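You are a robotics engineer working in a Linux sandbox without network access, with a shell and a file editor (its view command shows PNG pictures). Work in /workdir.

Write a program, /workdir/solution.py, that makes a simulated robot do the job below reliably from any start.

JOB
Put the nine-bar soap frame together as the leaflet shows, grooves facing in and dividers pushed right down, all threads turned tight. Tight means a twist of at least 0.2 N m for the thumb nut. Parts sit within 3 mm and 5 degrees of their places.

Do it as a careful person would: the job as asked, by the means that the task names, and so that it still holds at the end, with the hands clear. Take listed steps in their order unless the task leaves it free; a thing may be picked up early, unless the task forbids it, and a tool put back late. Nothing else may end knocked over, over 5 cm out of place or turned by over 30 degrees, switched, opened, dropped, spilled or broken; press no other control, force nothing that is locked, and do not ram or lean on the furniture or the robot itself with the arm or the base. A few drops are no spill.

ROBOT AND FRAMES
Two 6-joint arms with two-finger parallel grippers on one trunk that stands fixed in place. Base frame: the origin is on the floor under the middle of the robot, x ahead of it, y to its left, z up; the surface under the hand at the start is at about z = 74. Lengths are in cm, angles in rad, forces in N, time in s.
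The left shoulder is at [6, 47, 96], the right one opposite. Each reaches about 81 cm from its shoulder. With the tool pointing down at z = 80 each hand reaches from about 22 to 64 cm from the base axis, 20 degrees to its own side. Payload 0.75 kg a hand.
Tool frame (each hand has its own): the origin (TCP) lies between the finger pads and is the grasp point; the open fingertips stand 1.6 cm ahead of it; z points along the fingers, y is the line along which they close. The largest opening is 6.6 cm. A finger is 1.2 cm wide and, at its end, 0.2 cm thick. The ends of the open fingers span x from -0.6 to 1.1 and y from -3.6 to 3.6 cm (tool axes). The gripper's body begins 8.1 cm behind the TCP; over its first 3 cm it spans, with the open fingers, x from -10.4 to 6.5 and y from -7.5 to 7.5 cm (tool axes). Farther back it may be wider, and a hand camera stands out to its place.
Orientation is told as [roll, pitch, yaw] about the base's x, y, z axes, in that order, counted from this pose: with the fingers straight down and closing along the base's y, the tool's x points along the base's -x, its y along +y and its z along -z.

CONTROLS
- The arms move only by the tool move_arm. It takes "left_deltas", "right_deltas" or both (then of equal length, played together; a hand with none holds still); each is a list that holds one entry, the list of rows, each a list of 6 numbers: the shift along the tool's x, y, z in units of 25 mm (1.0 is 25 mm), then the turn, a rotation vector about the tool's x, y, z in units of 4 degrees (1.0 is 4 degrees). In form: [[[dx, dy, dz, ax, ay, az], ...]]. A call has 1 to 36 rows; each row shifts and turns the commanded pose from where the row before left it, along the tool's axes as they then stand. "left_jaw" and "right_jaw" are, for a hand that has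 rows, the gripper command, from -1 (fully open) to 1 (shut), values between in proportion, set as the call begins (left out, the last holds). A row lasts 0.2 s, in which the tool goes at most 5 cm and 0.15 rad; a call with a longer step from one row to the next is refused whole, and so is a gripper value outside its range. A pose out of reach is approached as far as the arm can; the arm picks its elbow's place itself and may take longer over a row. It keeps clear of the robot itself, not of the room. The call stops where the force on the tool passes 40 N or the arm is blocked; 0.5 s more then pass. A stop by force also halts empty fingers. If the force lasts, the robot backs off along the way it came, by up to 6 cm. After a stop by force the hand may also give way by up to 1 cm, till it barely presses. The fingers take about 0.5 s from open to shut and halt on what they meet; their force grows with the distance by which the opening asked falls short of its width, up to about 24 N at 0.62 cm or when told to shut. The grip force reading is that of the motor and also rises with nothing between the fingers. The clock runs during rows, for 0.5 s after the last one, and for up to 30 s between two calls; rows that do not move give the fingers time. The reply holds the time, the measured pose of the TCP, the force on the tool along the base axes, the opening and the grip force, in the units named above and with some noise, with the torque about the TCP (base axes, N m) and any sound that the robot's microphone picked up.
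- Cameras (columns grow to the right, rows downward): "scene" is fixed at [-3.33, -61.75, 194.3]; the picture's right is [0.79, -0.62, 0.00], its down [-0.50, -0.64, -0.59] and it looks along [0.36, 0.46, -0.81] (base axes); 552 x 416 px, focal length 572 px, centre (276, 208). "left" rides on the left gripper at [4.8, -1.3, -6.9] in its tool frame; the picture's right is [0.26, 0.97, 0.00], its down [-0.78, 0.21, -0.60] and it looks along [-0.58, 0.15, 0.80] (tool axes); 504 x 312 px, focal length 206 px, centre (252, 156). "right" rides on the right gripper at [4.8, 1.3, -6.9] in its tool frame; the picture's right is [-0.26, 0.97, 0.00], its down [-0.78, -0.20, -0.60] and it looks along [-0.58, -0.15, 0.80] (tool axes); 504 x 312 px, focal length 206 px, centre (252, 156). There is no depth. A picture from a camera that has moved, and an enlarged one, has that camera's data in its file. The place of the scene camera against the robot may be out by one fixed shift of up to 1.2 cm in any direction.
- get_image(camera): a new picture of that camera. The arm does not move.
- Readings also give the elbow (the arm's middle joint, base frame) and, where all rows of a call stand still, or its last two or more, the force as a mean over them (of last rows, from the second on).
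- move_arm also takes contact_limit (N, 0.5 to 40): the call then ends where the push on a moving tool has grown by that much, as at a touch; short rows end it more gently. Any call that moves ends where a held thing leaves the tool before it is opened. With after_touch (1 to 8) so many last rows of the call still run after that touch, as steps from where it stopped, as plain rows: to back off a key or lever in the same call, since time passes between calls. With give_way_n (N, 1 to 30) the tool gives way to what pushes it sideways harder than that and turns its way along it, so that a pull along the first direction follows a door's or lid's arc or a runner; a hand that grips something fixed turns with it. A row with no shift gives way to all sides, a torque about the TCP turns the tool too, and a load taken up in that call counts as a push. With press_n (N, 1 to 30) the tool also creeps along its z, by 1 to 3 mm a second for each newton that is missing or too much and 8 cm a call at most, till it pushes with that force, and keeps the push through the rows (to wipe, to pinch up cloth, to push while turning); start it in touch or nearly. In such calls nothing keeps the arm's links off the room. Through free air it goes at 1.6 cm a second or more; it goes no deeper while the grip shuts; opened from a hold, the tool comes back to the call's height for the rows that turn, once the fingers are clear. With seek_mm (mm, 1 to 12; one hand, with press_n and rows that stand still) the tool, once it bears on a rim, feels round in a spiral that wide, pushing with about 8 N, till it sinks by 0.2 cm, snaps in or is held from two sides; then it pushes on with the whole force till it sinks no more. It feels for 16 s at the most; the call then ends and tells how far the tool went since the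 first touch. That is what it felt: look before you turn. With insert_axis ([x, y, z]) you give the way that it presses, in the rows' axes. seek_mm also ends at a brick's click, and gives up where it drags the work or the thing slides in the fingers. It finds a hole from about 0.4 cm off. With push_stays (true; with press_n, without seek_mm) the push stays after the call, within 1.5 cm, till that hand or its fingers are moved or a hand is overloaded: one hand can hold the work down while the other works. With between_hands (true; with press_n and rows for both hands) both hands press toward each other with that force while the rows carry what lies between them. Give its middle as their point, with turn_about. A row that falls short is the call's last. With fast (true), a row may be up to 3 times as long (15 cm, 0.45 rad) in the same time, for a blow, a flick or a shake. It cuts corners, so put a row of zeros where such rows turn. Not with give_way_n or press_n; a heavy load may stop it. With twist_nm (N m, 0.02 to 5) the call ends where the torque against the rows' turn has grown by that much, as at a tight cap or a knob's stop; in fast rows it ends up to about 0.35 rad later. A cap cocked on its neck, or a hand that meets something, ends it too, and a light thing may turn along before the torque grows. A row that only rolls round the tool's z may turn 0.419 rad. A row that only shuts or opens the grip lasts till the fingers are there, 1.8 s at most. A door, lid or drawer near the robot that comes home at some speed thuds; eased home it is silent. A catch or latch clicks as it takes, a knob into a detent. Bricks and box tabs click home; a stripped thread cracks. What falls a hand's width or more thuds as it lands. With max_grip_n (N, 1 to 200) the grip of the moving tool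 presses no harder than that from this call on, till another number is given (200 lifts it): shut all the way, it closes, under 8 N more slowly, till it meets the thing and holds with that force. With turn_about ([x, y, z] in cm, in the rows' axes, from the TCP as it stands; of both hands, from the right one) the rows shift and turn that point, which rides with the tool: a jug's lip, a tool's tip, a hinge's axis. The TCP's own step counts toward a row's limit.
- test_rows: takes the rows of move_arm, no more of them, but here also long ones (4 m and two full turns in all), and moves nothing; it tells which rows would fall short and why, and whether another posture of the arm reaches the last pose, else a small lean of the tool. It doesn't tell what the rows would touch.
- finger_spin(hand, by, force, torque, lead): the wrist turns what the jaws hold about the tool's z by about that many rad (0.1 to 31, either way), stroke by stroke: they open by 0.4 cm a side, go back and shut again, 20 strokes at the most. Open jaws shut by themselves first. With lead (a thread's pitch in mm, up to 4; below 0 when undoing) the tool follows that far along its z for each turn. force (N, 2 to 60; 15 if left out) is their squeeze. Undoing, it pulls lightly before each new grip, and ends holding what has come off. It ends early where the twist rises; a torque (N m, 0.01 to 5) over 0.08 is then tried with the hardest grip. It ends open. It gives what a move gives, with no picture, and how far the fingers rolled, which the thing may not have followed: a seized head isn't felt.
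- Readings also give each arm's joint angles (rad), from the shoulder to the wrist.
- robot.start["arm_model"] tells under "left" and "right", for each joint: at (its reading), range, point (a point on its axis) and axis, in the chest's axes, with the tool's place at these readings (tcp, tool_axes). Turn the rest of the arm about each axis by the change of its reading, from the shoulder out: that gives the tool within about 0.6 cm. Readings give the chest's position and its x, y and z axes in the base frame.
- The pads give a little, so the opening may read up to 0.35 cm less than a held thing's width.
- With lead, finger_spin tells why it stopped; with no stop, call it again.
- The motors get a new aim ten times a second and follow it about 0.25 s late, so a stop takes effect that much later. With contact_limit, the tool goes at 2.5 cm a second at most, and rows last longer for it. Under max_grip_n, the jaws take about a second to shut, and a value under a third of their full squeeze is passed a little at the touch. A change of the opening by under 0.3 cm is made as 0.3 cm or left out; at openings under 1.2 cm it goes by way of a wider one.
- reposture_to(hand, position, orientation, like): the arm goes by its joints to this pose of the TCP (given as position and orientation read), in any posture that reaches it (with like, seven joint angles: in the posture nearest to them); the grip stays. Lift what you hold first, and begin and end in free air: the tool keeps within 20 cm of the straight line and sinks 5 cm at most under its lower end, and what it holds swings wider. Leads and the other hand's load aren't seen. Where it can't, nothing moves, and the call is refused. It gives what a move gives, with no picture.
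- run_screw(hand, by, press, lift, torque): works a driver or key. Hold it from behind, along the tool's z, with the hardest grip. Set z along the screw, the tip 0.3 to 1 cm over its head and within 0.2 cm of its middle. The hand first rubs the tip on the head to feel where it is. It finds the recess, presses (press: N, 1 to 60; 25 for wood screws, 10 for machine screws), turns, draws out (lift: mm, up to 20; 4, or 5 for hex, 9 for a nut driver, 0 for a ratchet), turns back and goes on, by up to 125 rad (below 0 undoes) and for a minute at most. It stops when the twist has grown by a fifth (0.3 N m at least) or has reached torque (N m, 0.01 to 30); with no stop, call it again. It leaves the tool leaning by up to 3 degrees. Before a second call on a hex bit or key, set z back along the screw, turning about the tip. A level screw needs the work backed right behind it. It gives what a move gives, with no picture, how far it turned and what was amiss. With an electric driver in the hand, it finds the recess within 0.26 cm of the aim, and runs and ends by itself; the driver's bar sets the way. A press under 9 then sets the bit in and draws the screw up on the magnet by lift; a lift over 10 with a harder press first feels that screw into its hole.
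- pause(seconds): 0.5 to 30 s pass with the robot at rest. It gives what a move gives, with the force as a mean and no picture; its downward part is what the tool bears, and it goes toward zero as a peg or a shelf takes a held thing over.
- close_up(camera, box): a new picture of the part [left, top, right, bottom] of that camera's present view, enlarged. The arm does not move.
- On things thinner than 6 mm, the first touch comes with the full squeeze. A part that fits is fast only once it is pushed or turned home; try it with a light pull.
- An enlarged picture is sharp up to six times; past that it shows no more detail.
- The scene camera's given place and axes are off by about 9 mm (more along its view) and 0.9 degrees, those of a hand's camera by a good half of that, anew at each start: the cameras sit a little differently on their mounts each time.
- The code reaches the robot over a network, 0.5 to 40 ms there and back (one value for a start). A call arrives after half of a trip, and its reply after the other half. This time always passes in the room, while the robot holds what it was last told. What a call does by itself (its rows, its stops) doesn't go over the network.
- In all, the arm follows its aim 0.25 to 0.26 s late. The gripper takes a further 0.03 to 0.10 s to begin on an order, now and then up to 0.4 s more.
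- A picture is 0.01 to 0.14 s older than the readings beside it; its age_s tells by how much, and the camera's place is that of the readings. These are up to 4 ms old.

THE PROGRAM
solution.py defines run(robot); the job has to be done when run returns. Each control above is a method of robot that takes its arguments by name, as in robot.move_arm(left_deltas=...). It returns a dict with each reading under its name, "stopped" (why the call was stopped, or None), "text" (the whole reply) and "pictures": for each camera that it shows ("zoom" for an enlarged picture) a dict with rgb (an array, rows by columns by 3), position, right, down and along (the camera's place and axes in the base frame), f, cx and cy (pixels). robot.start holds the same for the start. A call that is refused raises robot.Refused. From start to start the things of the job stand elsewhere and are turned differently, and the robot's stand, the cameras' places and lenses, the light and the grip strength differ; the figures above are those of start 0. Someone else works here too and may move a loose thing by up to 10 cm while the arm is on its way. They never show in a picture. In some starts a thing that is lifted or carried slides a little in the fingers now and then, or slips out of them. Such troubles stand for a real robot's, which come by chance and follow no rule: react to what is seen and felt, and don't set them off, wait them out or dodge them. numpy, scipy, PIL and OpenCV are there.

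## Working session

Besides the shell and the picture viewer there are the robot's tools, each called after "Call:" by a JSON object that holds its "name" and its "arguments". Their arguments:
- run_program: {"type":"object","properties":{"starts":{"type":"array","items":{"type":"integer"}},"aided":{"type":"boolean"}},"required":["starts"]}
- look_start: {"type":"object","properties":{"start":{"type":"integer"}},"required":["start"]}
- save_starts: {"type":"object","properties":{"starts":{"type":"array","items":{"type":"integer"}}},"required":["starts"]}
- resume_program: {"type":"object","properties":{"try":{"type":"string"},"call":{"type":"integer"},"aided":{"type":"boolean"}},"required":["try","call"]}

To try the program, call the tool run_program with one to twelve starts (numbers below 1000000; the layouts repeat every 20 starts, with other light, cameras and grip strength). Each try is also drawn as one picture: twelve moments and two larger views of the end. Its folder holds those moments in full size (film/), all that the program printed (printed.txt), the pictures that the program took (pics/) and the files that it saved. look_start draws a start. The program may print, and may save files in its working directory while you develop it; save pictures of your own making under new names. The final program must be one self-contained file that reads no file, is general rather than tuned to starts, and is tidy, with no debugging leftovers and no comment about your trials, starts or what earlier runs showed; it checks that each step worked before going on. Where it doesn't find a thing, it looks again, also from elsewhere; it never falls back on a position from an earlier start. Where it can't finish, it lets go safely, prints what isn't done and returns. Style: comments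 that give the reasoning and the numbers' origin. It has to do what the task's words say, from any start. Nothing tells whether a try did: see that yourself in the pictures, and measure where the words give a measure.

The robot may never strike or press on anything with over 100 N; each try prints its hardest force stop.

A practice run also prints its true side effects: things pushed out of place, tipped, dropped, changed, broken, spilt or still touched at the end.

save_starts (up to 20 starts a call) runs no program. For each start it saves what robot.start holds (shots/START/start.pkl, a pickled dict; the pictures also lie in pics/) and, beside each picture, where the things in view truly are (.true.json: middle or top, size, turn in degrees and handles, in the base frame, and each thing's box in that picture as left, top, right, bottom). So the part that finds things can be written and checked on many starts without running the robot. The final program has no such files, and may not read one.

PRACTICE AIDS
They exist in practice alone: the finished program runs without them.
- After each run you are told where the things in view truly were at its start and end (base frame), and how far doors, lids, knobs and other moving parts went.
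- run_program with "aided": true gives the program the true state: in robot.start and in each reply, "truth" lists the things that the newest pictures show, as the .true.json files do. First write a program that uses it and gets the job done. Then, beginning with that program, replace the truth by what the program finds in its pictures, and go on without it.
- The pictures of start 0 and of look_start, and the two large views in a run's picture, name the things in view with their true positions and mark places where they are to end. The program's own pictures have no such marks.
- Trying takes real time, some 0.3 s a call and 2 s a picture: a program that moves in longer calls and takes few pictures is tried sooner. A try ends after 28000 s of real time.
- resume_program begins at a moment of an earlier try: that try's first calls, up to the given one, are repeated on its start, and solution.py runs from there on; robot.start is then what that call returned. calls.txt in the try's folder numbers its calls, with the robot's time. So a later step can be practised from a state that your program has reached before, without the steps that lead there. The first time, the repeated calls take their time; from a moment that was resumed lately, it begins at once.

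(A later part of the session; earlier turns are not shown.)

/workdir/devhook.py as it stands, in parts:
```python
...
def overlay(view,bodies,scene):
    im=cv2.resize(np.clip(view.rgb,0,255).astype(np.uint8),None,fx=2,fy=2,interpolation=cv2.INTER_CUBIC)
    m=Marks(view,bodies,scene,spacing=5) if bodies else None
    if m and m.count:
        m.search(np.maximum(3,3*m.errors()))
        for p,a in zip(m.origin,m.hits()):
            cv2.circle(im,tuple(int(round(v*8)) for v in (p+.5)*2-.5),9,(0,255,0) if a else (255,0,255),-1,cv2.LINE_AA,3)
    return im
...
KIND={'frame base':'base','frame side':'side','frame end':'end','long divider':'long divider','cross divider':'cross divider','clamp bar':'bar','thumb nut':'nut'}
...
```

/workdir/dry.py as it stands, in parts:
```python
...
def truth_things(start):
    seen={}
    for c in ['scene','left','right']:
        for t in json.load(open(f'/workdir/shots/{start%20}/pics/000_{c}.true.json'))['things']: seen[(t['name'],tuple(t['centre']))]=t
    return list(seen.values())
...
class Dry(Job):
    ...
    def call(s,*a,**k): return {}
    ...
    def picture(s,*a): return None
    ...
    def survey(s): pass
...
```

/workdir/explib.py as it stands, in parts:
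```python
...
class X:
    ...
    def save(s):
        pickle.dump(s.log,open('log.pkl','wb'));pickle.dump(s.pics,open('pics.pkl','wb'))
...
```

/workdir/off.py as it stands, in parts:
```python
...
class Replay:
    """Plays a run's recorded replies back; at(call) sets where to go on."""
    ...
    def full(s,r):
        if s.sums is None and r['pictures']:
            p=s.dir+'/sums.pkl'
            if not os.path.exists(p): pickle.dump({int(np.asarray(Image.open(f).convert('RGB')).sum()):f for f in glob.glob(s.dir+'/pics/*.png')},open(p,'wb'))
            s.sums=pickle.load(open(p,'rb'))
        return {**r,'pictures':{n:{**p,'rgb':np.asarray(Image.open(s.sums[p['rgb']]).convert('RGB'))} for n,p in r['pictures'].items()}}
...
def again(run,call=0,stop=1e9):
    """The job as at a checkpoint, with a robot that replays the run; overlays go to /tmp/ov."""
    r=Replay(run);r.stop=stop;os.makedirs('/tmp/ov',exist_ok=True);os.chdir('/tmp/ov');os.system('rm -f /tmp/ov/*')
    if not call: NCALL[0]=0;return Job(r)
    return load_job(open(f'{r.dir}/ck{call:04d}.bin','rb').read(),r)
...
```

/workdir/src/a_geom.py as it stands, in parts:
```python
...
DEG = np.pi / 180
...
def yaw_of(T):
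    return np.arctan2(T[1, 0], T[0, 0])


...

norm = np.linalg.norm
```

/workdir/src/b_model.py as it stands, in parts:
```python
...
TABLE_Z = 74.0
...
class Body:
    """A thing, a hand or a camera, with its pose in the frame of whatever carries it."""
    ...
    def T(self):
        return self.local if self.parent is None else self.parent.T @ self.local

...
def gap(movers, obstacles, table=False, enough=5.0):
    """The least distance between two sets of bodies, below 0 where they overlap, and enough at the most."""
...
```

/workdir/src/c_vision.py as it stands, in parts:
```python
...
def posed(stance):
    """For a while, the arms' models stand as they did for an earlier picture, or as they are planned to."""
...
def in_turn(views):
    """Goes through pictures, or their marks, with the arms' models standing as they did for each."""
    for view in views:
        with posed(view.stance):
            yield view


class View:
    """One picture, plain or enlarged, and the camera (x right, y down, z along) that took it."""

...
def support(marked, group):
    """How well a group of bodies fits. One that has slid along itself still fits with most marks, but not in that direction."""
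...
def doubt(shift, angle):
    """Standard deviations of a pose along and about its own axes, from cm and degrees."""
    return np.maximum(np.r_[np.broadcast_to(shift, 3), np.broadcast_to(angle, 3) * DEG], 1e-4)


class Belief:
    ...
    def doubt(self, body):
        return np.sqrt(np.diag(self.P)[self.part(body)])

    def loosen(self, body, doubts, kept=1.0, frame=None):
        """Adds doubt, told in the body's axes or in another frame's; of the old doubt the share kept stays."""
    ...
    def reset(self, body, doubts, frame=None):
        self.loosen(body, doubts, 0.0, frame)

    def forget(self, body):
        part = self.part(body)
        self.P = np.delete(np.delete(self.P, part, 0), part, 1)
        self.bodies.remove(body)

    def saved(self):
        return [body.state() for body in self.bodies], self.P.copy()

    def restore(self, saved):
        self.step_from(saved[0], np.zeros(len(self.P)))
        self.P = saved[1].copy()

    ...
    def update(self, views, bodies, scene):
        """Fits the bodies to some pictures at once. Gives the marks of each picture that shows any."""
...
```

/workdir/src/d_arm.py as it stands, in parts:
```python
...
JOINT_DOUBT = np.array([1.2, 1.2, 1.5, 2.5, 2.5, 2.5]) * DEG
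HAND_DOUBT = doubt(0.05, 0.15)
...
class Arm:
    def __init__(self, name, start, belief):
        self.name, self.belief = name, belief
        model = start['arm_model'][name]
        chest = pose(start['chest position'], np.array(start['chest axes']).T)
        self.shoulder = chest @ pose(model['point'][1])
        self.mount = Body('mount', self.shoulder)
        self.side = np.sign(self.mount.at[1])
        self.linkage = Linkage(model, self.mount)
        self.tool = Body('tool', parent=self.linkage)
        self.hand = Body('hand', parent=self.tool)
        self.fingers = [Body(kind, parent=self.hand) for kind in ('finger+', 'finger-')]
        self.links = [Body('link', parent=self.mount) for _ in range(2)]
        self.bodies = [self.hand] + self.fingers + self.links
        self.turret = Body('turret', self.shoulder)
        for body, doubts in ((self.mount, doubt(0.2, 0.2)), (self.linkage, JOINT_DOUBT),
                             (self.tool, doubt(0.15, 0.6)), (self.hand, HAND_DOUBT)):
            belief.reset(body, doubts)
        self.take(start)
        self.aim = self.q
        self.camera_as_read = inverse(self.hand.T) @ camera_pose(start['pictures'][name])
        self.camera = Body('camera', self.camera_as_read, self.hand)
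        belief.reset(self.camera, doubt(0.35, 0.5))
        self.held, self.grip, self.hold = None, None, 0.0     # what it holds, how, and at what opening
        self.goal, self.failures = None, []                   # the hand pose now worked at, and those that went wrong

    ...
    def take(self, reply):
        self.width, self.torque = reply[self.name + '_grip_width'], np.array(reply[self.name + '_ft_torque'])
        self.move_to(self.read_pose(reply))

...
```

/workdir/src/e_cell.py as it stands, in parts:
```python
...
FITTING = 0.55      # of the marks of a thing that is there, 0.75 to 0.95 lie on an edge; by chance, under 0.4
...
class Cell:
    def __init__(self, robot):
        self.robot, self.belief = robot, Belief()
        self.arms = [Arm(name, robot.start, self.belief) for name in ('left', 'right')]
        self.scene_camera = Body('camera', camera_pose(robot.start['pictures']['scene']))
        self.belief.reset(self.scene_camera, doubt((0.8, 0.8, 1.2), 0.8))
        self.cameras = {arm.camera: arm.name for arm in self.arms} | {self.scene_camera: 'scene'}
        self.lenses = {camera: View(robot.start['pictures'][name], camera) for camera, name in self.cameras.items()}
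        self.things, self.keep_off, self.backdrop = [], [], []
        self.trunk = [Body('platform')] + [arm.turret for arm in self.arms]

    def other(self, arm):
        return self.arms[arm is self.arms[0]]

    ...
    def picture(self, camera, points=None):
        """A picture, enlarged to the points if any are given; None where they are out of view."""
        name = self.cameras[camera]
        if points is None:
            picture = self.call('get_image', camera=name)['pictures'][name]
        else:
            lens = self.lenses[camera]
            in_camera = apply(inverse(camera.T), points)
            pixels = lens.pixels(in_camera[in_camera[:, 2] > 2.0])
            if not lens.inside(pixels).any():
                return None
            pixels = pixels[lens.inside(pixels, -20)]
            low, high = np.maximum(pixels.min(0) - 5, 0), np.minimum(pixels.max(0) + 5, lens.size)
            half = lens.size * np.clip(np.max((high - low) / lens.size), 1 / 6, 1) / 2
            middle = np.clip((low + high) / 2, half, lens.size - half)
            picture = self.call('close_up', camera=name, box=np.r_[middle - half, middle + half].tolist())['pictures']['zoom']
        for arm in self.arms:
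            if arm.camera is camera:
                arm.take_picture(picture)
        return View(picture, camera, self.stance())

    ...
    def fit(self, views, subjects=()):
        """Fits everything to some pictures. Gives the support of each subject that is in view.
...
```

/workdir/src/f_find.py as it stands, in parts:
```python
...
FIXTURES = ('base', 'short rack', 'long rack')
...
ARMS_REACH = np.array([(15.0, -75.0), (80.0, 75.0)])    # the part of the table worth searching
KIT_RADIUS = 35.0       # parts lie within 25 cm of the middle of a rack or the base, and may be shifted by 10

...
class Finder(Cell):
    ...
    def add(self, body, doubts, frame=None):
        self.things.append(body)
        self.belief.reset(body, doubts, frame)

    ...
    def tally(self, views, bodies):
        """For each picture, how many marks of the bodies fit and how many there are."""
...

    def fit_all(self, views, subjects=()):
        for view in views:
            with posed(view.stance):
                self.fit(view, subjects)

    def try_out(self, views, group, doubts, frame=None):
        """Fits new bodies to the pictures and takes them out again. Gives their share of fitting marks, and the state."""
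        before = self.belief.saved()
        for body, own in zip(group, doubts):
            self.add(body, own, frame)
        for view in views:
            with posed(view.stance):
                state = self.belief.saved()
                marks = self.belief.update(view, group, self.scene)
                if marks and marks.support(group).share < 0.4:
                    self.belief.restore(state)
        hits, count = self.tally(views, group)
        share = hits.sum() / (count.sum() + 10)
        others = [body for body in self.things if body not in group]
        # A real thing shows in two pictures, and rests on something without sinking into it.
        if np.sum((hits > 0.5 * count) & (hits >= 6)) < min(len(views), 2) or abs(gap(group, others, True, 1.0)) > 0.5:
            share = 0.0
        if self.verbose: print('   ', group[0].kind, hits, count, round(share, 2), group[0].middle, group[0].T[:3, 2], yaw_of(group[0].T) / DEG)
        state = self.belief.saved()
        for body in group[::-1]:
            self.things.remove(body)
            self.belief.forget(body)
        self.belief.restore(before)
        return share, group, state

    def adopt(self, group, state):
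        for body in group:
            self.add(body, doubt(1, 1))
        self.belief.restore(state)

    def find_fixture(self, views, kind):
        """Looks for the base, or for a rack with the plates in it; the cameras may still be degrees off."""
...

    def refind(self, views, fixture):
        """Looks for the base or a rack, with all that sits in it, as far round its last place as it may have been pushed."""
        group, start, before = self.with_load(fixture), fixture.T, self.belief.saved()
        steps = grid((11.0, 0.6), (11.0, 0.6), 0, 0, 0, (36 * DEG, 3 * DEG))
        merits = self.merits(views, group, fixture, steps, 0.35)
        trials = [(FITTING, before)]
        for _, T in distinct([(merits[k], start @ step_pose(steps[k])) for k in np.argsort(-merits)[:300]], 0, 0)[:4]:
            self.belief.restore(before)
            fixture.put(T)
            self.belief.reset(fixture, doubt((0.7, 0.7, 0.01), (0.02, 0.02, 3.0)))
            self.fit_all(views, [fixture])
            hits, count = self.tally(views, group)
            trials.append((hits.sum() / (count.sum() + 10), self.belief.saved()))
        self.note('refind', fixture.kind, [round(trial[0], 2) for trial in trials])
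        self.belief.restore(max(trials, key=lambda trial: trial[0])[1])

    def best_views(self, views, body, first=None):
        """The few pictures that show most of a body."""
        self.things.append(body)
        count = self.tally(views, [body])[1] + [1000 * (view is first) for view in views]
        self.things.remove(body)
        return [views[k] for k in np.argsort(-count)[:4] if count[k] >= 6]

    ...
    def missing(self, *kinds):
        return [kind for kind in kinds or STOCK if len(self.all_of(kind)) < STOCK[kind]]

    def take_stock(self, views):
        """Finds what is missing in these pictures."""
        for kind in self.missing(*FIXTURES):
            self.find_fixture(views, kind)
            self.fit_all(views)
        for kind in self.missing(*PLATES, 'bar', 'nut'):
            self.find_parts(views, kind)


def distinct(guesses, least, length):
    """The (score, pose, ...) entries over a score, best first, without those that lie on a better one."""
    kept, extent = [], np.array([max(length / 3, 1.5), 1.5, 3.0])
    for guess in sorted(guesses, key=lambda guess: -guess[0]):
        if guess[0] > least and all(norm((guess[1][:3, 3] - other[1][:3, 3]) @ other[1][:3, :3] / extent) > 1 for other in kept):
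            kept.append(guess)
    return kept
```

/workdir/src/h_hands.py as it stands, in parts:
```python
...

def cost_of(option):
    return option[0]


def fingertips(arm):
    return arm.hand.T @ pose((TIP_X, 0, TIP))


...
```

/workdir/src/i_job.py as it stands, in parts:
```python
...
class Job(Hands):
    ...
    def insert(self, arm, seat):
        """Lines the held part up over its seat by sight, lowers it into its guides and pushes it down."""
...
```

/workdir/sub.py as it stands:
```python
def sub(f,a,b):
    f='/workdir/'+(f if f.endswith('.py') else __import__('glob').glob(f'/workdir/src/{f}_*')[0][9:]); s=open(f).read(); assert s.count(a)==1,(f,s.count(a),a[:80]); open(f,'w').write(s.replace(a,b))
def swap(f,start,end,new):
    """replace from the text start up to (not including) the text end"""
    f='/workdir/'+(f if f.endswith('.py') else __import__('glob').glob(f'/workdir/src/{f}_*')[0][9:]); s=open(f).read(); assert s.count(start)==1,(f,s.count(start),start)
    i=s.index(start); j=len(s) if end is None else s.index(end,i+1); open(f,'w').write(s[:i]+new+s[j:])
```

```bash
cd /workdir && cat off.py; echo ------; cat dev.py; echo ------; cat t5.py; echo -----; cat dry.py; echo ----; cat build.sh resume.sh lg.sh sub.py; ls runs
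```

```text
# offline: load a checkpoint as `job`
import glob,os,sys
_src=''.join(open(f).read() for f in sorted(glob.glob('/workdir/src/[a-y]_*.py')))+open('/workdir/devhook.py').read().replace("open('log.txt','w')","sys.stdout")
exec(compile(_src,'sol','exec'))
def ck(run,call): return load_job(open(glob.glob(f'/workdir/runs/*{run}*/ck{call:04d}.bin')[0],'rb').read(),None)
OFFLINE=True
from PIL import Image
class Done(Exception): pass
class Replay:
    """Plays a run's recorded replies back; at(call) sets where to go on."""
    def __init__(s,run):
        s.dir=sorted(glob.glob(f'/workdir/runs/*{run}*'))[-1];s.log={};f=open(s.dir+'/replies.pkl','rb');s.sums=None;s.stop=1e9
        while True:
            try: e=pickle.load(f)
            except EOFError: break
            s.log[e[0] if e[1]!='start' else 'start']=e
    def full(s,r):
        if s.sums is None and r['pictures']:
            p=s.dir+'/sums.pkl'
            if not os.path.exists(p): pickle.dump({int(np.asarray(Image.open(f).convert('RGB')).sum()):f for f in glob.glob(s.dir+'/pics/*.png')},open(p,'wb'))
            s.sums=pickle.load(open(p,'rb'))
        return {**r,'pictures':{n:{**p,'rgb':np.asarray(Image.open(s.sums[p['rgb']]).convert('RGB'))} for n,p in r['pictures'].items()}}
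    @property
    def start(s): return s.full(s.log['start'][3])
    def __getattr__(s,n):
        def f(**k):
            e=s.log.get(NCALL[0])
            if not e or e[1]!=n or NCALL[0]>s.stop: raise Done(f'{NCALL[0]}: asked {n}, recorded {e and e[1]}')
            return s.full(e[3])
        return f
def again(run,call=0,stop=1e9):
    """The job as at a checkpoint, with a robot that replays the run; overlays go to /tmp/ov."""
    r=Replay(run);r.stop=stop;os.makedirs('/tmp/ov',exist_ok=True);os.chdir('/tmp/ov');os.system('rm -f /tmp/ov/*')
    if not call: NCALL[0]=0;return Job(r)
    return load_job(open(f'{r.dir}/ck{call:04d}.bin','rb').read(),r)
def cks(run): return [int(f[-8:-4]) for f in sorted(glob.glob(f'/workdir/runs/*{run}*/ck*.bin'))]
Replay.Refused=ZeroDivisionError
def upgrade(j):
    if not hasattr(j,'trunk'):
        for a in j.arms: a.turret=Body('turret',a.shoulder);a.goal=None;a.failures=[]
        j.trunk=[Body('platform')]+[a.turret for a in j.arms];j.backdrop=[Body('floor',flat(j.front,0,74))]
------
import pickle,sys,glob,time,json
from PIL import Image
for _f in sorted(glob.glob('/workdir/src/[a-y]_*.py')): exec(compile(open(_f).read(),_f,'exec'))
np.set_printoptions(suppress=True,linewidth=200,precision=3)
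def tool_pose(r,h):
    return pose(r[h+'_position'],Rotation.from_euler('xyz',r[h+'_orientation']).as_matrix()@np.diag([-1.,1,-1]))
def draw(view,bodies,scene,scale=2,reach=3):
    im=cv2.resize(np.clip(view.rgb,0,255).astype(np.uint8),None,fx=scale,fy=scale,interpolation=cv2.INTER_CUBIC)
    m=Marks(view,bodies,scene,spacing=4)
    if m.count:
        m.search(np.maximum(reach,3*m.errors()));miss,tr=m.misses(2.0)
        for p,a,t in zip(m.origin,m.hits(),tr):
            c=(0,255,0) if a else (255,0,255) if t<0.02 else (255,255,0)
            cv2.circle(im,tuple(int(round(v*8)) for v in (p+.5)*scale-.5),8,c,-1,cv2.LINE_AA,3)
    return im
def sheet(ims,cols,out='/workdir/view/a.png'):
    w=max(i.shape[1] for i in ims);h=max(i.shape[0] for i in ims)
    W=np.zeros((h*((len(ims)+cols-1)//cols),w*min(cols,len(ims)),3),np.uint8)
    for j,i in enumerate(ims): W[(j//cols)*h:(j//cols)*h+i.shape[0],(j%cols)*w:(j%cols)*w+i.shape[1]]=i
    Image.fromarray(W).save(out)
def tintmap(view,scene,step=2):
    W,H=view.size
    px=np.stack(np.meshgrid(np.arange(0,W,step),np.arange(0,H,step)),-1).astype(float)
    d,t,n=view.cast(px.reshape(-1,2),scene)
    return t.reshape(px.shape[:2])
KIND={'frame base':'base','frame side':'side','frame end':'end','long divider':'long divider','cross divider':'cross divider','clamp bar':'bar','thumb nut':'nut'}
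def truth_things(start):
    seen={}
    for c in ['scene','left','right']:
        for t in json.load(open(f'/workdir/shots/{start%20}/pics/000_{c}.true.json'))['things']: seen[(t['name'],tuple(t['centre']))]=t
    return list(seen.values())
def truth_world(start):
    out=[]
    for t in truth_things(start):
        if t['name'] in KIND and t['tilt'] in(0,180):
            c=t['centre'];k=KIND[t['name']]
            out.append(Body(k,flat(c[0],c[1],c[2]-t['size'][2]/2,t['yaw']*DEG+(np.pi if k in('side','end') else 0))))
    for rk,k in(('long rack','long divider'),('short rack','cross divider')):
        ds=[b for b in out if b.kind==k];m=np.mean([b.at for b in ds],0);yaw=yaw_of(ds[0].T)
        r=Body(rk,flat(m[0],m[1],74,yaw)@pose((0,.2,0)));out.append(r)
    return out
------
exec(open("dev.py").read());Finder.note=lambda *a:0
class Fake:
    def __init__(s,start,log): s.start=start;s.log=log;s.i=0
    def __getattr__(s,n):
        def f(**k):
            s.i+=1;return s.log[s.i-1][2]
        return f
def replay(st,verbose=False):
    start,log=pickle.load(open(glob.glob(f'runs/01[78]_start{st}/survey.pkl')[0],'rb'))
    r=Fake(start,log);c=Finder(r);c.verbose=verbose;views=[];cams={v:k for k,v in c.cameras.items()}
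    while r.i<len(log):
        n,k,rep=log[r.i]
        if n=='get_image': views.append(c.picture(cams[k['camera']]))
        else: c.call(n)
    return c,views
def report(st,c):
    ts=truth_things(st);out=[]
    for b in c.things:
        cand=[t for t in ts if KIND.get(t['name'])==b.kind]
        if not cand: continue
        t=min(cand,key=lambda t:norm(b.middle-t['centre']));e=norm(b.middle-t['centre'])
        tilt=np.arccos(abs(b.T[2,2]))/DEG;tt=min(t['tilt'],180-t['tilt'])
        if e>1.0 or abs(tilt-tt)>5: out.append(f'{b.kind} err {e:.1f} tilt {tilt:.0f}/{tt}')
    print(st,'missing',{k:n-len(c.all_of(k)) for k,n in STOCK.items() if n!=len(c.all_of(k))},out,flush=True)
if __name__=='__main__':
  for st in map(int,sys.argv[2:]):
    c,views=replay(st,sys.argv[1]=='v');t0=time.time()
    c.take_stock([views[4]]+views[:4]+views[5:]);c.find_front(views)
    rk=c.all_of('short rack')
    print('time',round(time.time()-t0),'front-rack',rk and round(c.front-rk[0].at[0],1),end=' ');report(st,c)
  ims=[]
  for v in views:
    with c.posed(v.stance): ims.append(draw(v,c.things,c.scene,1))
  sheet(ims,4)
-----
# kinematic dry run of the whole job on true layouts: dry.py [-v] layouts...
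from off import *
import json
def truth_things(start):
    seen={}
    for c in ['scene','left','right']:
        for t in json.load(open(f'/workdir/shots/{start%20}/pics/000_{c}.true.json'))['things']: seen[(t['name'],tuple(t['centre']))]=t
    return list(seen.values())
def world(start):
    ts=[t for t in truth_things(start) if t['name'] in KIND];out=[];racks={}
    for rk,k in(('long rack','long divider'),('short rack','cross divider')):
        ds=[t for t in ts if t['name']==k];m=np.mean([t['centre'] for t in ds],0)
        racks[rk]=Body(rk,flat(m[0],m[1],74,ds[0]['yaw']*DEG)@pose((0,.2,0)));out.append(racks[rk])
    for t in ts:
        k=KIND[t['name']];tilt=t['tilt']*DEG if t['tilt']!=180 else 0
        opts=[Body(k,flat(*t['centre'],t['yaw']*DEG+(np.pi if k in('side','end') else 0)+y)@rolled(k,s*tilt)) for s in(1,-1) for y in ((0,np.pi/2) if k=='nut' else (0,))]
        b=max(opts,key=lambda b:gap([b],list(racks.values()),True))
        if k in PLATES: b.hand_to(racks['long rack' if k in('side','long divider') else 'short rack'])
        out.append(b)
    return out
import off;off.PITCH=5.0;off.MOST_TRIES=12
class Dry(Job):
    def __init__(s,st):
        class R: start=pickle.load(open(f'/workdir/shots/{st%20}/start.pkl','rb'))
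        super().__init__(R);s.surveys=9;s.last={};s.out=[];s.moves=0;s.touch=None
        for b in world(st): s.add(b,doubt(.01,.01))
        s.first_yaw=yaw_of(s.base.T);racks=s.all_of('long rack','short rack');s.front=s.all_of('short rack')[0].at[0]-19.9
        s.keep_off=[Body('leaflet',flat(s.front+41,np.mean([r.at[1] for r in racks]),74))]
    def note(s,*a):
        if a[0] in('plan','TROUBLE','handover','tighten','HIT','base at') or V: s.out.append(' '.join(map(str,a)))
    def checkpoint(s): pass
    def call(s,*a,**k): return {}
    def play(s,aims,widths=(),rest=1,fast=False):
        s.moves+=1
        for arm,w in dict(widths).items(): arm.stand(arm.q,w)
        for arm,own in aims.items():
            if own:
                arm.stand(own[-1],arm.width);arm.aim=own[-1]
            arm.torque=-.5*arm.hand.T[:3,2]
    def follow(s,paths,widths=(),fast=False):
        for arm,path in paths.items():
            g=min(arm.gap_at(q,[b for b in s.obstacles if b.kind!='nut' and not(arm.held and (b.kind.endswith('rack') or s.base in b.chain()))],dict(widths).get(arm),table=not arm.held) for q in path)
            if g<-.05 and len(paths)==1: s.note('HIT',round(g,1),sys._getframe(2).f_code.co_name,sys._getframe(3).f_code.co_name)
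        super().follow(paths,widths,fast)
    def shut_on(s,arm,part,grip): arm.stand(arm.q,grip.width)
    def picture(s,*a): return None
    def look(s,*a,**k): return {}
    def sighted(s,*a): return True
    def faces_right_way(s,*a): return True
    def measure(s,*a): return [True]
    def survey(s): pass
V='-v' in sys.argv
if __name__=='__main__':
  for st in [int(a) for a in sys.argv[1:] if a[0]!='-']:
    t0=time.time();j=Dry(st);MOST_TRIES=12
    try: j.work()
    except Exception: j.out.append(traceback.format_exc()[-500:])
    costs=[l.split(' [')[0].split() for l in j.out if l.startswith('plan')]
    print(st,'done',j.progress(),'moves',j.moves,f'{time.time()-t0:.0f}s',j.base.at[:2],round(yaw_of(j.base.T)/DEG),' '.join(c[1][0]+c[-3][0].upper()+c[-2]+('' if c[-1]=='True' else '>') for c in costs),flush=True)
    for l in dict.fromkeys(j.out):
        if V or l.startswith(('TROUBLE','HIT','Trace','handover')) or 'Error' in l: print('   ',l[:500 if 'Error' in l else 150])
----
#!/bin/sh
# build.sh [extra files]: src modules plus the given files -> solution.py
cat src/[a-y]_*.py "$@" > solution.py && python3 -m py_compile solution.py
#!/bin/sh
# resume.sh RUNDIR CALL [extra files]: build a solution that goes on from that checkpoint
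f=$(printf "%s/ck%04d.bin" "$1" "$2"); shift; shift
echo "RESUME='$(base64 -w0 $f)'" > /tmp/resume_data.py
./build.sh devhook.py "$@" /tmp/resume_data.py
#!/bin/sh
# lg.sh RUNPREFIX : short digest of each log
for d in runs/$1*; do echo "== $d"; grep -e TROUBLE -e stopped -e Error -e 'line [0-9]' -e 'found \[.[a-z]' -e wider -e 'in hand' -e refind -e gone -e relocated -e handover -e TEXT -e '\] end' -e '\] tight ' $d/log.txt | cut -c1-${2:-170}; done
def sub(f,a,b):
    f='/workdir/'+(f if f.endswith('.py') else __import__('glob').glob(f'/workdir/src/{f}_*')[0][9:]); s=open(f).read(); assert s.count(a)==1,(f,s.count(a),a[:80]); open(f,'w').write(s.replace(a,b))
def swap(f,start,end,new):
    """replace from the text start up to (not including) the text end"""
    f='/workdir/'+(f if f.endswith('.py') else __import__('glob').glob(f'/workdir/src/{f}_*')[0][9:]); s=open(f).read(); assert s.count(start)==1,(f,s.count(start),start)
    i=s.index(start); j=len(s) if end is None else s.index(end,i+1); open(f,'w').write(s[:i]+new+s[j:])
002_start2
003_start2
004_start2
005_start3
006_start3
007_start6
008_start1
008_start2
009_start2
010_start10
010_start13
011_start2
012_start2
013_start2
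014_start2
015_start2
016_start2
017_start20
017_start21
017_start23
017_start24
018_start25
018_start26
018_start27
018_start28
018_start29
018_start30
018_start31
018_start32
018_start34
018_start35
018_start37
018_start38
019_start20
019_start22
020_start20
021_start20
022_start20
023_start20
024_start20
025_start20
026_start41
026_start43
026_start49
026_start54
027_start41
027_start43
027_start45
027_start49
028_start60
028_start63
028_start64
028_start65
028_start68
028_start69
028_start72
028_start79
```

```bash
cd /workdir && ls runs/*/replies.pkl runs/*/survey.pkl | tr '\n' ' '; cat > t5.py <<'EOF'
# offline survey test: t5.py [-v] starts...
from off import *
from dry import truth_things
import off
class Fake:
    Refused=ZeroDivisionError
    def __init__(s,start,log): s.start=start;s.log=log;s.i=0
    def __getattr__(s,n):
        def f(**k):
            s.i+=1;return s.log[s.i-1]
        return f
def load(st):
    p=f'/workdir/snaps/survey{st}.pkl'
    if os.path.exists(p): return pickle.load(open(p,'rb'))
    old=glob.glob(f'/workdir/runs/01[78]_start{st}/survey.pkl')
    if old:
        start,log=pickle.load(open(old[0],'rb'))
    else:
        r=Replay(f'_start{st}');start=r.start;log=[];n=1
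        while sum(e[0]=='get_image' for e in log)<12 and r.log[n][1]!='close_up':
            log.append((r.log[n][1],r.log[n][2],r.full(r.log[n][3])));n+=1
            if sum(e[1].get('camera')=='scene' for e in log)==2: break
    pickle.dump((start,log),open(p,'wb'));return start,log
def replay(st,verbose=False):
    start,log=load(st)
    r=Fake(start,[e[2] for e in log]);c=Job(r);c.verbose=verbose;views=[];cams={v:k for k,v in c.cameras.items()}
    while r.i<len(log):
        n,k,rep=log[r.i]
        if n=='get_image':
            v=c.picture(cams[k['camera']])
            views.insert(0,v) if k['camera']=='scene' else views.append(v)
        else: c.call(n)
    return c,views
def report(st,c):
    ts=truth_things(st);out=[];es=[]
    for b in c.things:
        cand=[t for t in ts if KIND.get(t['name'])==b.kind]
        if not cand: continue
        t=min(cand,key=lambda t:norm(b.middle-t['centre']));e=norm(b.middle-t['centre']);es.append(e)
        tilt=np.arccos(abs(b.T[2,2]))/DEG;tt=min(t['tilt'],180-t['tilt'])
        if e>1.0 or abs(tilt-tt)>5: out.append(f'{b.kind} err {e:.1f} tilt {tilt:.0f}/{tt}')
    return f'err {np.median(es or [9]):.2f} missing {c.missing()} {out or ""}'
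def shares(c,views):
    h,n=c.tally(views,c.things)
    return ' '.join(f'{c.cameras[v.camera][0]}{a/max(b,1)*100:.0f}' for v,a,b in zip(views,h,n))
def sheet(ims,cols,out='/workdir/view/a.png'):
    w=max(i.shape[1] for i in ims);h=max(i.shape[0] for i in ims)
    W=np.zeros((h*((len(ims)+cols-1)//cols),w*min(cols,len(ims)),3),np.uint8)
    for j,i in enumerate(ims): W[(j//cols)*h:(j//cols)*h+i.shape[0],(j%cols)*w:(j%cols)*w+i.shape[1]]=i
    Image.fromarray(W).save(out)
ALL=[20,21,23,24,25,26,27,28,29,30,31,32,34,35,37,38,41,43,45,49,60,63,64,65,68,69,72,79]
Cell.fit=off._fit
if __name__=='__main__':
  os.makedirs('/tmp/ov',exist_ok=True);os.chdir('/tmp/ov')
  sts=[int(a) for a in sys.argv[1:] if a[0]!='-'] or (ALL[::2] if '-a' in sys.argv else ALL[1::2] if '-b' in sys.argv else ALL)
  if '-v' not in sys.argv: Cell.note=lambda *a:0
  for st in sts:
    c,views=replay(st,'-v' in sys.argv);t0=time.time()
    c.take_stock(views)
    print(st,f'{time.time()-t0:.0f}s',shares(c,views),report(st,c),flush=True)
  if '-v' in sys.argv: sheet([cv2.resize(overlay(v,c.things,c.scene),None,fx=.5,fy=.5,interpolation=cv2.INTER_AREA) for v in in_turn(views)],4)
EOF
python3 - <<'EOF'
from sub import *
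swap('f','    def fit_all(self','    def try_out(','''    def fit_all(self, views, subjects=()):
        for view in views:
            self.fit([view], subjects)

''')
sub('f','''        for view in views:
            with posed(view.stance):
                state = self.belief.saved()
                marks = self.belief.update(view, group, self.scene)
                if marks and marks.support(group).share < 0.4:
                    self.belief.restore(state)
''','''        for view in views:
            state = self.belief.saved()
            if support(self.belief.update([view], group, self.scene), group).share < 0.4:
                self.belief.restore(state)
''')
EOF
export OPENBLAS_NUM_THREADS=1; (python3 t5.py -a > o1.txt 2>&1 &); timeout 570 python3 t5.py -b > o2.txt 2>&1; cat o1.txt o2.txt
```

```text
runs/017_start20/survey.pkl runs/017_start21/survey.pkl runs/017_start23/survey.pkl runs/017_start24/survey.pkl runs/018_start25/survey.pkl runs/018_start26/survey.pkl runs/018_start27/survey.pkl runs/018_start28/survey.pkl runs/018_start29/survey.pkl runs/018_start30/survey.pkl runs/018_start31/survey.pkl runs/018_start32/survey.pkl runs/018_start34/survey.pkl runs/018_start35/survey.pkl runs/018_start37/survey.pkl runs/018_start38/survey.pkl runs/027_start41/replies.pkl runs/027_start43/replies.pkl runs/027_start45/replies.pkl runs/027_start49/replies.pkl runs/028_start60/replies.pkl runs/028_start63/replies.pkl runs/028_start64/replies.pkl runs/028_start65/replies.pkl runs/028_start68/replies.pkl runs/028_start69/replies.pkl runs/028_start72/replies.pkl runs/028_start79/replies.pkl 20 48s s88 s89 l84 r85 l70 r81 l82 l82 l77 r84 r79 r89 err 0.62 missing [] ['nut err 1.0 tilt 30/0']
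23 51s s91 s94 l90 r86 l89 r83 l86 l88 l91 r83 r94 r88 err 0.21 missing [] 
25 42s s91 s90 l87 r84 l91 r90 l88 l88 l92 r90 r91 r89 err 0.35 missing [] 
27 35s s91 s92 l90 r90 l94 r88 l94 l87 l93 r88 r79 r90 err 0.53 missing [] 
29 38s s92 s92 l85 r84 l84 r79 l82 l81 l92 r89 r84 r93 err 0.80 missing [] ['nut err 1.0 tilt 0/0']
31 36s s96 s95 l85 r91 l85 r82 l87 l88 l90 r89 r92 r93 err 0.42 missing [] 
34 31s s93 s91 l89 r83 l87 r90 l87 l89 l88 r87 r84 r90 err 0.16 missing [] 
37 24s s92 s91 l92 r87 l85 r81 l90 l89 l88 r92 r88 r93 err 0.19 missing [] 
41 27s s91 s89 l90 r87 l81 r73 l85 r87 l85 r81 l86 r92 err 0.79 missing [] ['long divider err 1.0 tilt 1/0', 'side err 1.0 tilt 1/0', 'side err 1.1 tilt 1/0', 'bar err 0.8 tilt 1/7']
45 39s s84 s84 l81 r84 l91 r88 l84 r82 l86 r86 l91 r85 err 0.19 missing [] 
60 39s s95 s94 l81 r86 l82 r81 l90 r86 l86 r80 l88 r89 err 0.56 missing [] 
64 31s s94 s92 l89 r85 l92 r94 l92 r89 l82 r88 l91 r93 err 0.60 missing [] 
68 40s s94 s91 l85 r81 l93 r90 l81 r85 l85 r87 l88 r85 err 0.49 missing [] 
72 45s s91 s88 l84 r83 l74 r71 l85 r78 l90 r75 l86 r87 err 0.70 missing [] 
21 41s s89 s88 l88 r94 l84 r83 l88 l91 l92 r89 r84 r90 err 0.88 missing [] ['long divider err 1.2 tilt 1/0', 'long divider err 1.2 tilt 1/0', 'side err 1.2 tilt 1/0', 'side err 1.2 tilt 1/0', 'bar err 1.0 tilt 0/0']
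24 36s s88 s87 l89 r88 l84 r94 l91 l78 l87 r85 r86 r91 err 0.65 missing [] 
26 39s s87 s88 l88 r84 l79 r86 l86 l85 l89 r87 r78 r92 err 0.70 missing [] 
28 33s s81 s86 l88 r78 l93 r93 l87 l87 l91 r86 r92 r94 err 0.40 missing [] 
30 35s s78 s83 l86 r84 l84 r93 l88 l88 l90 r83 r82 r88 err 0.30 missing [] 
32 47s s90 s88 l82 r91 l71 r84 l87 l87 l86 r85 r86 r91 err 0.65 missing [] 
35 33s s92 s91 l85 r84 l73 r83 l86 l83 l87 r81 r72 r89 err 0.23 missing [] 
38 25s s94 s93 l88 r91 l92 r91 l88 l89 l91 r87 r83 r92 err 1.20 missing [] ['base err 1.1 tilt 0/0', 'cross divider err 1.3 tilt 1/0', 'cross divider err 1.3 tilt 1/0', 'end err 1.3 tilt 1/0', 'end err 1.3 tilt 1/0', 'nut err 1.2 tilt 0/0', 'nut err 1.3 tilt 0/0', 'nut err 1.2 tilt 0/0', 'nut err 1.2 tilt 0/0']
43 25s s87 s89 l86 r90 l88 r85 l90 r85 l89 r91 l93 r88 err 0.27 missing [] 
49 111s s68 s46 l39 r78 l6 r73 l43 r83 l60 r66 l8 r93 err 0.93 missing ['long rack', 'side', 'long divider', 'bar'] ['long divider err 3.0 tilt 1/0', 'bar err 9.4 tilt 1/0', 'nut err 1.1 tilt 0/0']
63 52s s90 s92 l81 r93 l90 r85 l81 r84 l88 r90 l87 r86 err 0.41 missing [] 
65 38s s80 s81 l84 r91 l91 r84 l83 r81 l82 r90 l91 r88 err 0.13 missing [] 
```

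```bash
cd /workdir && export OPENBLAS_NUM_THREADS=1; (python3 t5.py -v 49 > o1.txt 2>&1 &); timeout 570 python3 t5.py 69 79 > o2.txt 2>&1; sleep 30; cat o2.txt; head -30 o1.txt | cut -c1-220
```

```text
69 55s s74 s72 l88 r52 l88 r61 l82 r83 l75 r71 l91 r41 err 0.60 missing ['nut'] ['nut err 1.2 tilt 0/0', 'nut err 1.2 tilt 0/0', 'nut err 1.2 tilt 1/0']
79 44s s86 s87 l56 r88 l74 r84 l87 r82 l82 r86 l65 r92 err 0.20 missing [] 
    base [ 9.  6. 16.  9.] [115. 156. 123.  81.] 0.0 [47.99 65.76 78.38] [0. 0. 1.] -0.6760551217294213
    base [ 6. 10.  9. 15.] [ 52. 126. 125. 125.] 0.0 [26.92 22.69 78.38] [0. 0. 1.] 77.86478897565412
    base [10.  9.  3.  7.] [ 63. 155. 123. 106.] 0.0 [27.49 18.16 78.38] [0. 0. 1.] 80.72957795130823
    base [16.  6.  9.  9.] [123. 156. 115.  81.] 0.0 [47.99 65.76 78.38] [0. 0. 1.] -0.6760551217294213
    base [12. 14. 14. 20.] [ 97. 129. 121. 111.] 0.0 [60.54 -0.07 78.38] [0. 0. 1.] 35.05352282957881
    base [ 85.  69.   5. 113.] [193. 149.  92. 135.] 0.0 [54.65 -5.09 78.37] [-0.  0.  1.] -6.967442759508883
    base [69. 73. 33. 14.] [169. 144. 159. 177.] 0.0 [55.03 -2.06 78.38] [0. 0. 1.] 86.01731448492154
    base [34. 22.  9. 12.] [ 60. 178. 151. 202.] 0.0 [51.98 -4.3  78.38] [ 0. -0.  1.] 92.42041611623353
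    base [12. 20. 14. 17.] [ 77. 224. 219. 173.] 0.0 [44.63 -1.06 78.38] [0. 0. 1.] 133.64788975654113
    base [116.  41.  15. 136.] [133. 225. 161. 152.] 0.45 [56.48 -8.08 78.38] [-0. -0.  1.] -9.63387752098399
    base [20. 26. 75.  9.] [123. 233. 155. 175.] 0.0 [ 52.99 -10.95  78.37] [-0.  0.  1.] 76.35932194316956
    base [132. 158. 135. 116.] [140. 196. 151. 138.] 0.85 [56.08 -6.93 78.37] [-0.  0.  1.] -8.377549693718096
    short rack [157. 204. 338. 125.] [226. 259. 369. 189.] 0.78 [ 52.35 -32.71  75.1 ] [-0. -0.  1.] -90.56455996203903
    long rack [51. 47. 88. 78.] [ 68. 394. 234. 250.] 0.0 [53.55 23.16 75.1 ] [0. 0. 1.] -84.96700712423485
    long rack [ 49.  41. 175. 116.] [ 72. 250. 263. 144.] 0.52 [53.17 22.41 75.1 ] [-0. -0.  1.] -86.44383208045396
    long rack [116.  45.  37. 171.] [142. 391. 250. 261.] 0.35 [53.16 22.41 75.1 ] [-0. -0.  1.] -86.49631485515091
    long rack [ 39.  35. 176.  46.] [148. 244. 258. 390.] 0.0 [53.12 22.44 75.1 ] [-0. -0.  1.] -86.61652521494749
    long rack [155.  32.  61.  64.] [249. 296. 240. 155.] 0.0 [53.92 19.15 75.1 ] [-0.  0.  1.] -85.2459103706827
    long rack [164.  55.  27.  45.] [256. 347. 233. 161.] 0.0 [54.13 19.65 75.1 ] [-0.  0.  1.] -85.08242162754846
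    long rack [27. 18. 10.  4.] [158. 258.  35.  24.] 0.0 [ 27.78 -54.42  75.1 ] [0. 0. 1.] 86.45915590261646
    long rack [ 28. 115.  45. 110.] [162. 263. 399. 137.] 0.0 [52.94 23.31 75.1 ] [-0. -0.  1.] -86.409966402537
    long rack [20. 30. 55. 37.] [121. 245. 338. 203.] 0.0 [52.97 29.14 75.1 ] [0. 0. 1.] -165.0
    long rack [40.  3.  4.] [96. 32. 34.] 0.0 [ 17.22 -65.9   75.1 ] [-0.  0.  1.] 91.5084909860421
    long rack [35. 19.  0.] [237.  35.  35.] 0.0 [ 19.28 -61.22  75.1 ] [0. 0. 1.] 178.39116320911359
    long rack [176.  45.  39. 137.] [260. 390. 247. 164.] 0.37 [53.13 22.41 75.1 ] [-0. -0.  1.] -86.56225868756398
    long rack [171.  42.  46. 117.] [262. 247. 391. 142.] 0.36 [53.17 22.42 75.1 ] [-0. -0.  1.] -86.53508648814179
    long rack [170.  50.  42. 176.] [246. 389. 244. 258.] 0.38 [53.03 22.47 75.1 ] [-0.  0.  1.] -86.59414261913705
    long rack [ 81. 114.  50.  25.] [157. 262. 449. 169.] 0.0 [52.88 29.23 75.1 ] [-0. -0.  1.] -86.71130493715775
    long rack [137.  46.  40. 176.] [163. 390. 247. 259.] 0.37 [53.14 22.39 75.1 ] [-0. -0.  1.] -86.53902097557386
    long rack [132.  44.  39. 175.] [163. 391. 247. 259.] 0.36 [53.12 22.41 75.1 ] [-0. -0.  1.] -86.5559012469272
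```

```bash
cd /workdir && cat > /tmp/p.py <<'EOF'
from sub import *
swap('f','    def fit_all(self','    def adopt(','''    def fit_all(self, views, subjects=()):
        for view in views:
            self.fit([view], subjects)

    def take_in(self, views, bodies, least=SURE, fewest=50):
        """Fits bodies to pictures one by one, and keeps only what fits well: the cameras may still be degrees off.

        A picture that doesn't fit is tried again when others have narrowed things down. Gives how many did fit.
        """
        waiting = list(views)
        for _ in range(2):
            count = len(waiting)
            for view in list(waiting):
                before = self.belief.saved()
                own = support(self.belief.update([view], bodies, self.scene), bodies)
                if self.verbose and fewest: print('      ', self.cameras[view.camera], np.array(own))
                if own.count >= fewest and own.share > least and own.weakest > least - 0.2:
                    waiting.remove(view)
                else:
                    self.belief.restore(before)
            if len(waiting) == count:
                break
        return len(views) - len(waiting)

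    def try_out(self, views, group, doubts, frame=None):
        """Fits new bodies to the pictures and takes them out again. Gives their share of fitting marks, and the state."""
        before = self.belief.saved()
        for body, own in zip(group, doubts):
            self.add(body, own, frame)
        taken = self.take_in(views, group) if group[0].kind in FIXTURES else self.take_in(views, group, 0.4, 0)
        hits, count = self.tally(views, group)
        share = hits.sum() / (count.sum() + 10)
        others = [body for body in self.things if body not in group]
        # A real thing shows in two pictures, and rests on something without sinking into it.
        if min(taken, np.sum((hits > 0.5 * count) & (hits >= 6))) < min(len(views), 2) or abs(gap(group, others, True, 1.0)) > 0.5:
            share = 0.0
        if self.verbose: print('   ', group[0].kind, hits, count, round(share, 2), group[0].middle, group[0].T[:3, 2], yaw_of(group[0].T) / DEG)
        state = self.belief.saved()
        for body in group[::-1]:
            self.things.remove(body)
            self.belief.forget(body)
        self.belief.restore(before)
        return share, group, state

''')
sub('f','''KIT_RADIUS = 35.0 ''','''SURE = 0.66     # a big thing that is fitted rightly has 0.7 to 0.95 of its marks on an edge; a rack one slot off, up to 0.55
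KIT_RADIUS = 35.0 ''')
sub('f','''            self.find_fixture(views, kind)
            self.fit_all(views)
''','''            self.find_fixture(views, kind)
            self.take_in(views, self.things)
''')
sub('f','''    def take_stock(self, views):
        """Finds what is missing in these pictures."""
        for kind in self.missing(*FIXTURES):
            self.find_fixture(views, kind)
            self.take_in(views, self.things)
''','''    def take_stock(self, views):
        """Finds what is missing in these pictures."""
        for kind in self.missing(*FIXTURES):
            self.find_fixture(views, kind)
            if self.things:
                # These pictures have partly been used already, and must not count twice.
                self.distrust(0.2)
                self.take_in(views, self.things)
''')
sub('e','''        self.belief.reset(self.scene_camera, doubt((0.8, 0.8, 1.2), 0.8))
''','''        self.calibration = {self.scene_camera: doubt((0.8, 0.8, 1.2), 0.8)} | self.arms[0].calibration | self.arms[1].calibration
        self.distrust(1.0)
''')
sub('e','''    def other(self, arm):''','''    def distrust(self, share):
        """Adds this share of the first doubt about the arms' readings and the cameras' places."""
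        for body, doubts in self.calibration.items():
            self.belief.loosen(body, share * doubts)

    def other(self, arm):''')
sub('d','''        for body, doubts in ((self.mount, doubt(0.2, 0.2)), (self.linkage, JOINT_DOUBT),
                             (self.tool, doubt(0.15, 0.6)), (self.hand, HAND_DOUBT)):
            belief.reset(body, doubts)
''','''        belief.reset(self.hand, HAND_DOUBT)
''')
sub('d','''        belief.reset(self.camera, doubt(0.35, 0.5))
''','''        self.calibration = {self.mount: doubt(0.2, 0.2), self.linkage: JOINT_DOUBT,
                            self.tool: doubt(0.15, 0.6), self.camera: doubt(0.35, 0.5)}
''')
EOF
python3 - < /tmp/p.py; export OPENBLAS_NUM_THREADS=1; (python3 t5.py -v 49 > o1.txt 2>&1 &); timeout 570 python3 t5.py 69 79 > o2.txt 2>&1; sleep 5; cat o2.txt; grep -v -e nut -e guess o1.txt | cut -c1-160 | tail -90 | awk '{printf "%s; ", $0} /rack|base|err/ {print ""}' | sed 's/  */ /g'
```

```text
69 48s s90 s91 l88 r87 l88 r79 l86 r88 l84 r83 l92 r93 err 0.94 missing [] ['nut err 1.0 tilt 0/0', 'nut err 1.2 tilt 0/0']
79 35s s87 s84 l80 r90 l80 r86 l89 r81 l89 r87 l91 r92 err 0.16 missing [] 
 left [ 0.12 0.12 109. ]; left [ 0.15 0.15 113. ]; right [ 0.21 0.21 162. ]; right [ 0.23 0.22 125. ]; base [12. 14. 14. 20.] [ 97. 129. 121. 111.] 0.0 [60.54 -0.07 78.38] [0. 0. 1.] 35.05352282957881; 
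 right [ 0.23 0.19 81. ]; left [ 0.52 0.5 150. ]; left [ 0.05 0.06 127. ]; right [ 0.2 0.2 162. ]; base [16. 17. 4. 10.] [102. 192. 170. 160.] 0.0 [47.61 -5.75 78.38] [0. 0. 1.] -3.5408440973835367; 
 right [ 0.45 0.41 165. ]; left [ 0.28 0.26 140. ]; right [ 0.24 0.22 127. ]; left [ 0.13 0.12 189. ]; base [34. 18. 19. 12.] [128. 196. 148. 135.] 0.0 [53.69 -1.57 78.38] [0. 0. 1.] 95.05352282957881; 
 right [ 0.59 0.57 59. ]; left [ 0.13 0.11 198. ]; left [ 0.15 0.17 106. ]; right [ 0.3 0.16 135. ]; base [20. 22. 10. 16.] [ 59. 195. 190. 180.] 0.0 [50.99 -2.3 78.38] [0. 0. 1.] 103.64788975654115; 
 right [ 0.21 0.2 82. ]; left [ 0.17 0.12 147. ]; right [ 0.15 0.14 179. ]; left [ 0.12 0.15 108. ]; base [12. 20. 14. 17.] [ 77. 224. 219. 173.] 0.0 [44.63 -1.06 78.38] [0. 0. 1.] 133.64788975654113; 
 left [ 0.9 0.89 122. ]; right [ 0.33 0.32 205. ]; right [ 0.39 0.35 145. ]; left [ 0.9 0.86 153. ]; right [ 0.72 0.67 201. ]; right [ 0.81 0.82 134. ]; base [117. 149. 113. 137.] [133. 198. 135. 152.] 0.82 [56.26 -8.12 78.37] [-0. -0. 1.] -9.757258065249431; 
 scene [0. 0.75 0. ]; scene [0. 0.75 0. ]; left [ 0.22 0.16 88. ]; right [ 0.81 0.8 193. ]; left [ 0.05 0.13 21. ]; right [ 0.99 0.96 77. ]; left [ 0.91 0.89 133. ]; right [ 0.92 0.89 144. ]; left [ 0.89 0.85 151. ]; right [ 0.82 0.82 137. ]; left [ 0.28 0.36 25. ]; right [ 0.93 0.91 118. ]; scene [0. 0.75 0. ]; scene [0. 0.75 0. ]; left [ 0.46 0.38 81. ]; left [ 0.04 0.16 23. ]; left [ 0.19 0.28 26. ]; scene [ 0.78 0.76 193. ]; right [ 0.77 0.75 257. ]; right [ 0.91 0.87 371. ]; right [ 0.71 0.64 192. ]; short rack [156. 201. 341. 138.] [237. 259. 372. 192.] 0.78 [ 52.34 -32.66 75.1 ] [-0. -0. 1.] -90.71455905433282; 
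 scene [ 0.71 0.66 246. ]; scene [ 0.5 0.47 38. ]; left [ 0.27 0.25 94. ]; right [ 0.8 0.8 457. ]; left [ 0.1 0.17 21. ]; right [ 0.76 0.68 259. ]; left [ 0.8 0.77 195. ]; right [ 0.78 0.75 333. ]; left [ 0.81 0.78 284. ]; right [ 0.74 0.67 312. ]; left [ 0.11 0.16 44. ]; right [ 0.92 0.9 486. ]; scene [ 0.76 0.7 38. ]; left [ 0.77 0.75 73. ]; left [0. 0.75 0. ]; left [0. 0.75 0. ]; scene [ 0.71 0.67 73. ]; left [ 0.83 0.76 413. ]; left [ 0.7 0.68 257. ]; left [ 0.67 0.64 248. ]; long rack [ 54. 340. 183. 167.] [ 74. 421. 256. 248.] 0.74 [53.23 22.29 75.1 ] [-0. -0. 1.] -86.38766004630276; 
 scene [ 0.72 0.69 316. ]; scene [ 0.81 0.77 185. ]; left [ 0.68 0.65 326. ]; right [ 0.8 0.8 455. ]; left [ 0.63 0.59 194. ]; right [ 0.71 0.62 257. ]; left [ 0.74 0.73 494. ]; right [ 0.78 0.75 349. ]; left [ 0.78 0.76 534. ]; right [ 0.77 0.71 471. ]; left [ 0.8 0.75 426. ]; right [ 0.93 0.91 485. ]; left [ 0.63 0.59 195. ]; bar [40. 98. 83. 72.] [ 43. 103. 88. 73.] 0.92 [46.95 21.89 76.21] [0. 0. 1.] 93.62948305446423; bar [73. 90. 45. 39.] [88. 99. 45. 42.] 0.87 [41.21 26.94 76.22] [ 0. -0. 1.] 92.28183722240436; 
```

```bash
cd /workdir && cat > /tmp/p.py <<'EOF'
from sub import *
sub('f','least=SURE, fewest=50','least=0.6, fewest=50')
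sub('f','''SURE = 0.66     # a big thing that is fitted rightly has 0.7 to 0.95 of its marks on an edge; a rack one slot off, up to 0.55
''','''SURE = 0.7      # a rack that is fitted rightly has about 0.8 of its marks on an edge; one slot off, up to 0.55
''')
swap('f','''        for view in views:
            with posed(view.stance):
                spots = self.spots(view, key''','    def refind(','''        best = (FITTING, [], None)
        for view in views:
            with posed(view.stance):
                spots = self.spots(view, key, centre[2], TABLE_Z)
                guesses = self.guesses(view, spots, members, 2 * np.pi if plates else np.pi)
            for _, T in distinct(guesses, 0.3, 0)[:2]:
                fixture = Body(kind, T @ members[0][1])
                group = [fixture] + [Body(name, U, fixture) for name, U in plates]
                if best[0] < SURE:
                    best = max(best, self.try_out(self.best_views(views, fixture, view), group, doubts), key=cost_of)
            if best[0] > SURE:
                break
        if best[1]:
            self.adopt(*best[1:])

''')
sub('h','''def cost_of(option):
    return option[0]


''','')
sub('a','''norm = np.linalg.norm
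''','''def cost_of(option):
    """Options are tuples that begin with their cost or their merit."""
    return option[0]


norm = np.linalg.norm
''')
EOF
python3 - < /tmp/p.py; export OPENBLAS_NUM_THREADS=1; (python3 t5.py -a > o1.txt 2>&1 &); timeout 900 python3 t5.py -b > o2.txt 2>&1 & sleep 1; echo started
```

```text
started
```

```bash
cd /workdir && cat > /tmp/p.py <<'EOF'
from off import *
for st in (63,64,68):
    r=Replay(f'028_start{st}');j=Job(r);seen=set()
    for n,e in r.log.items():
        if n!='start' and e[3].get('stopped'):
            rep=e[3]
            for a in j.arms:
                if a.name+'_deltas' in e[2]:
                    a.take(rep);key=(a.name,tuple(np.round(a.hand.at/1.5)))
                    if key in seen: continue
                    seen.add(key)
                    print(st,n,a.name,a.hand.at,'z',a.hand.T[:3,2],'x',a.hand.T[:3,0],'w',a.width,'gaps hand/fing/links',[round(gap(b,j.trunk[:1],enough=20),1) for b in ([a.hand],a.fingers,a.links)],round(gap([a.hand],[a.turret],enough=20),1),rep['stopped'][:70])
EOF
OPENBLAS_NUM_THREADS=1 python3 - < /tmp/p.py
```

```text
(no output)
```

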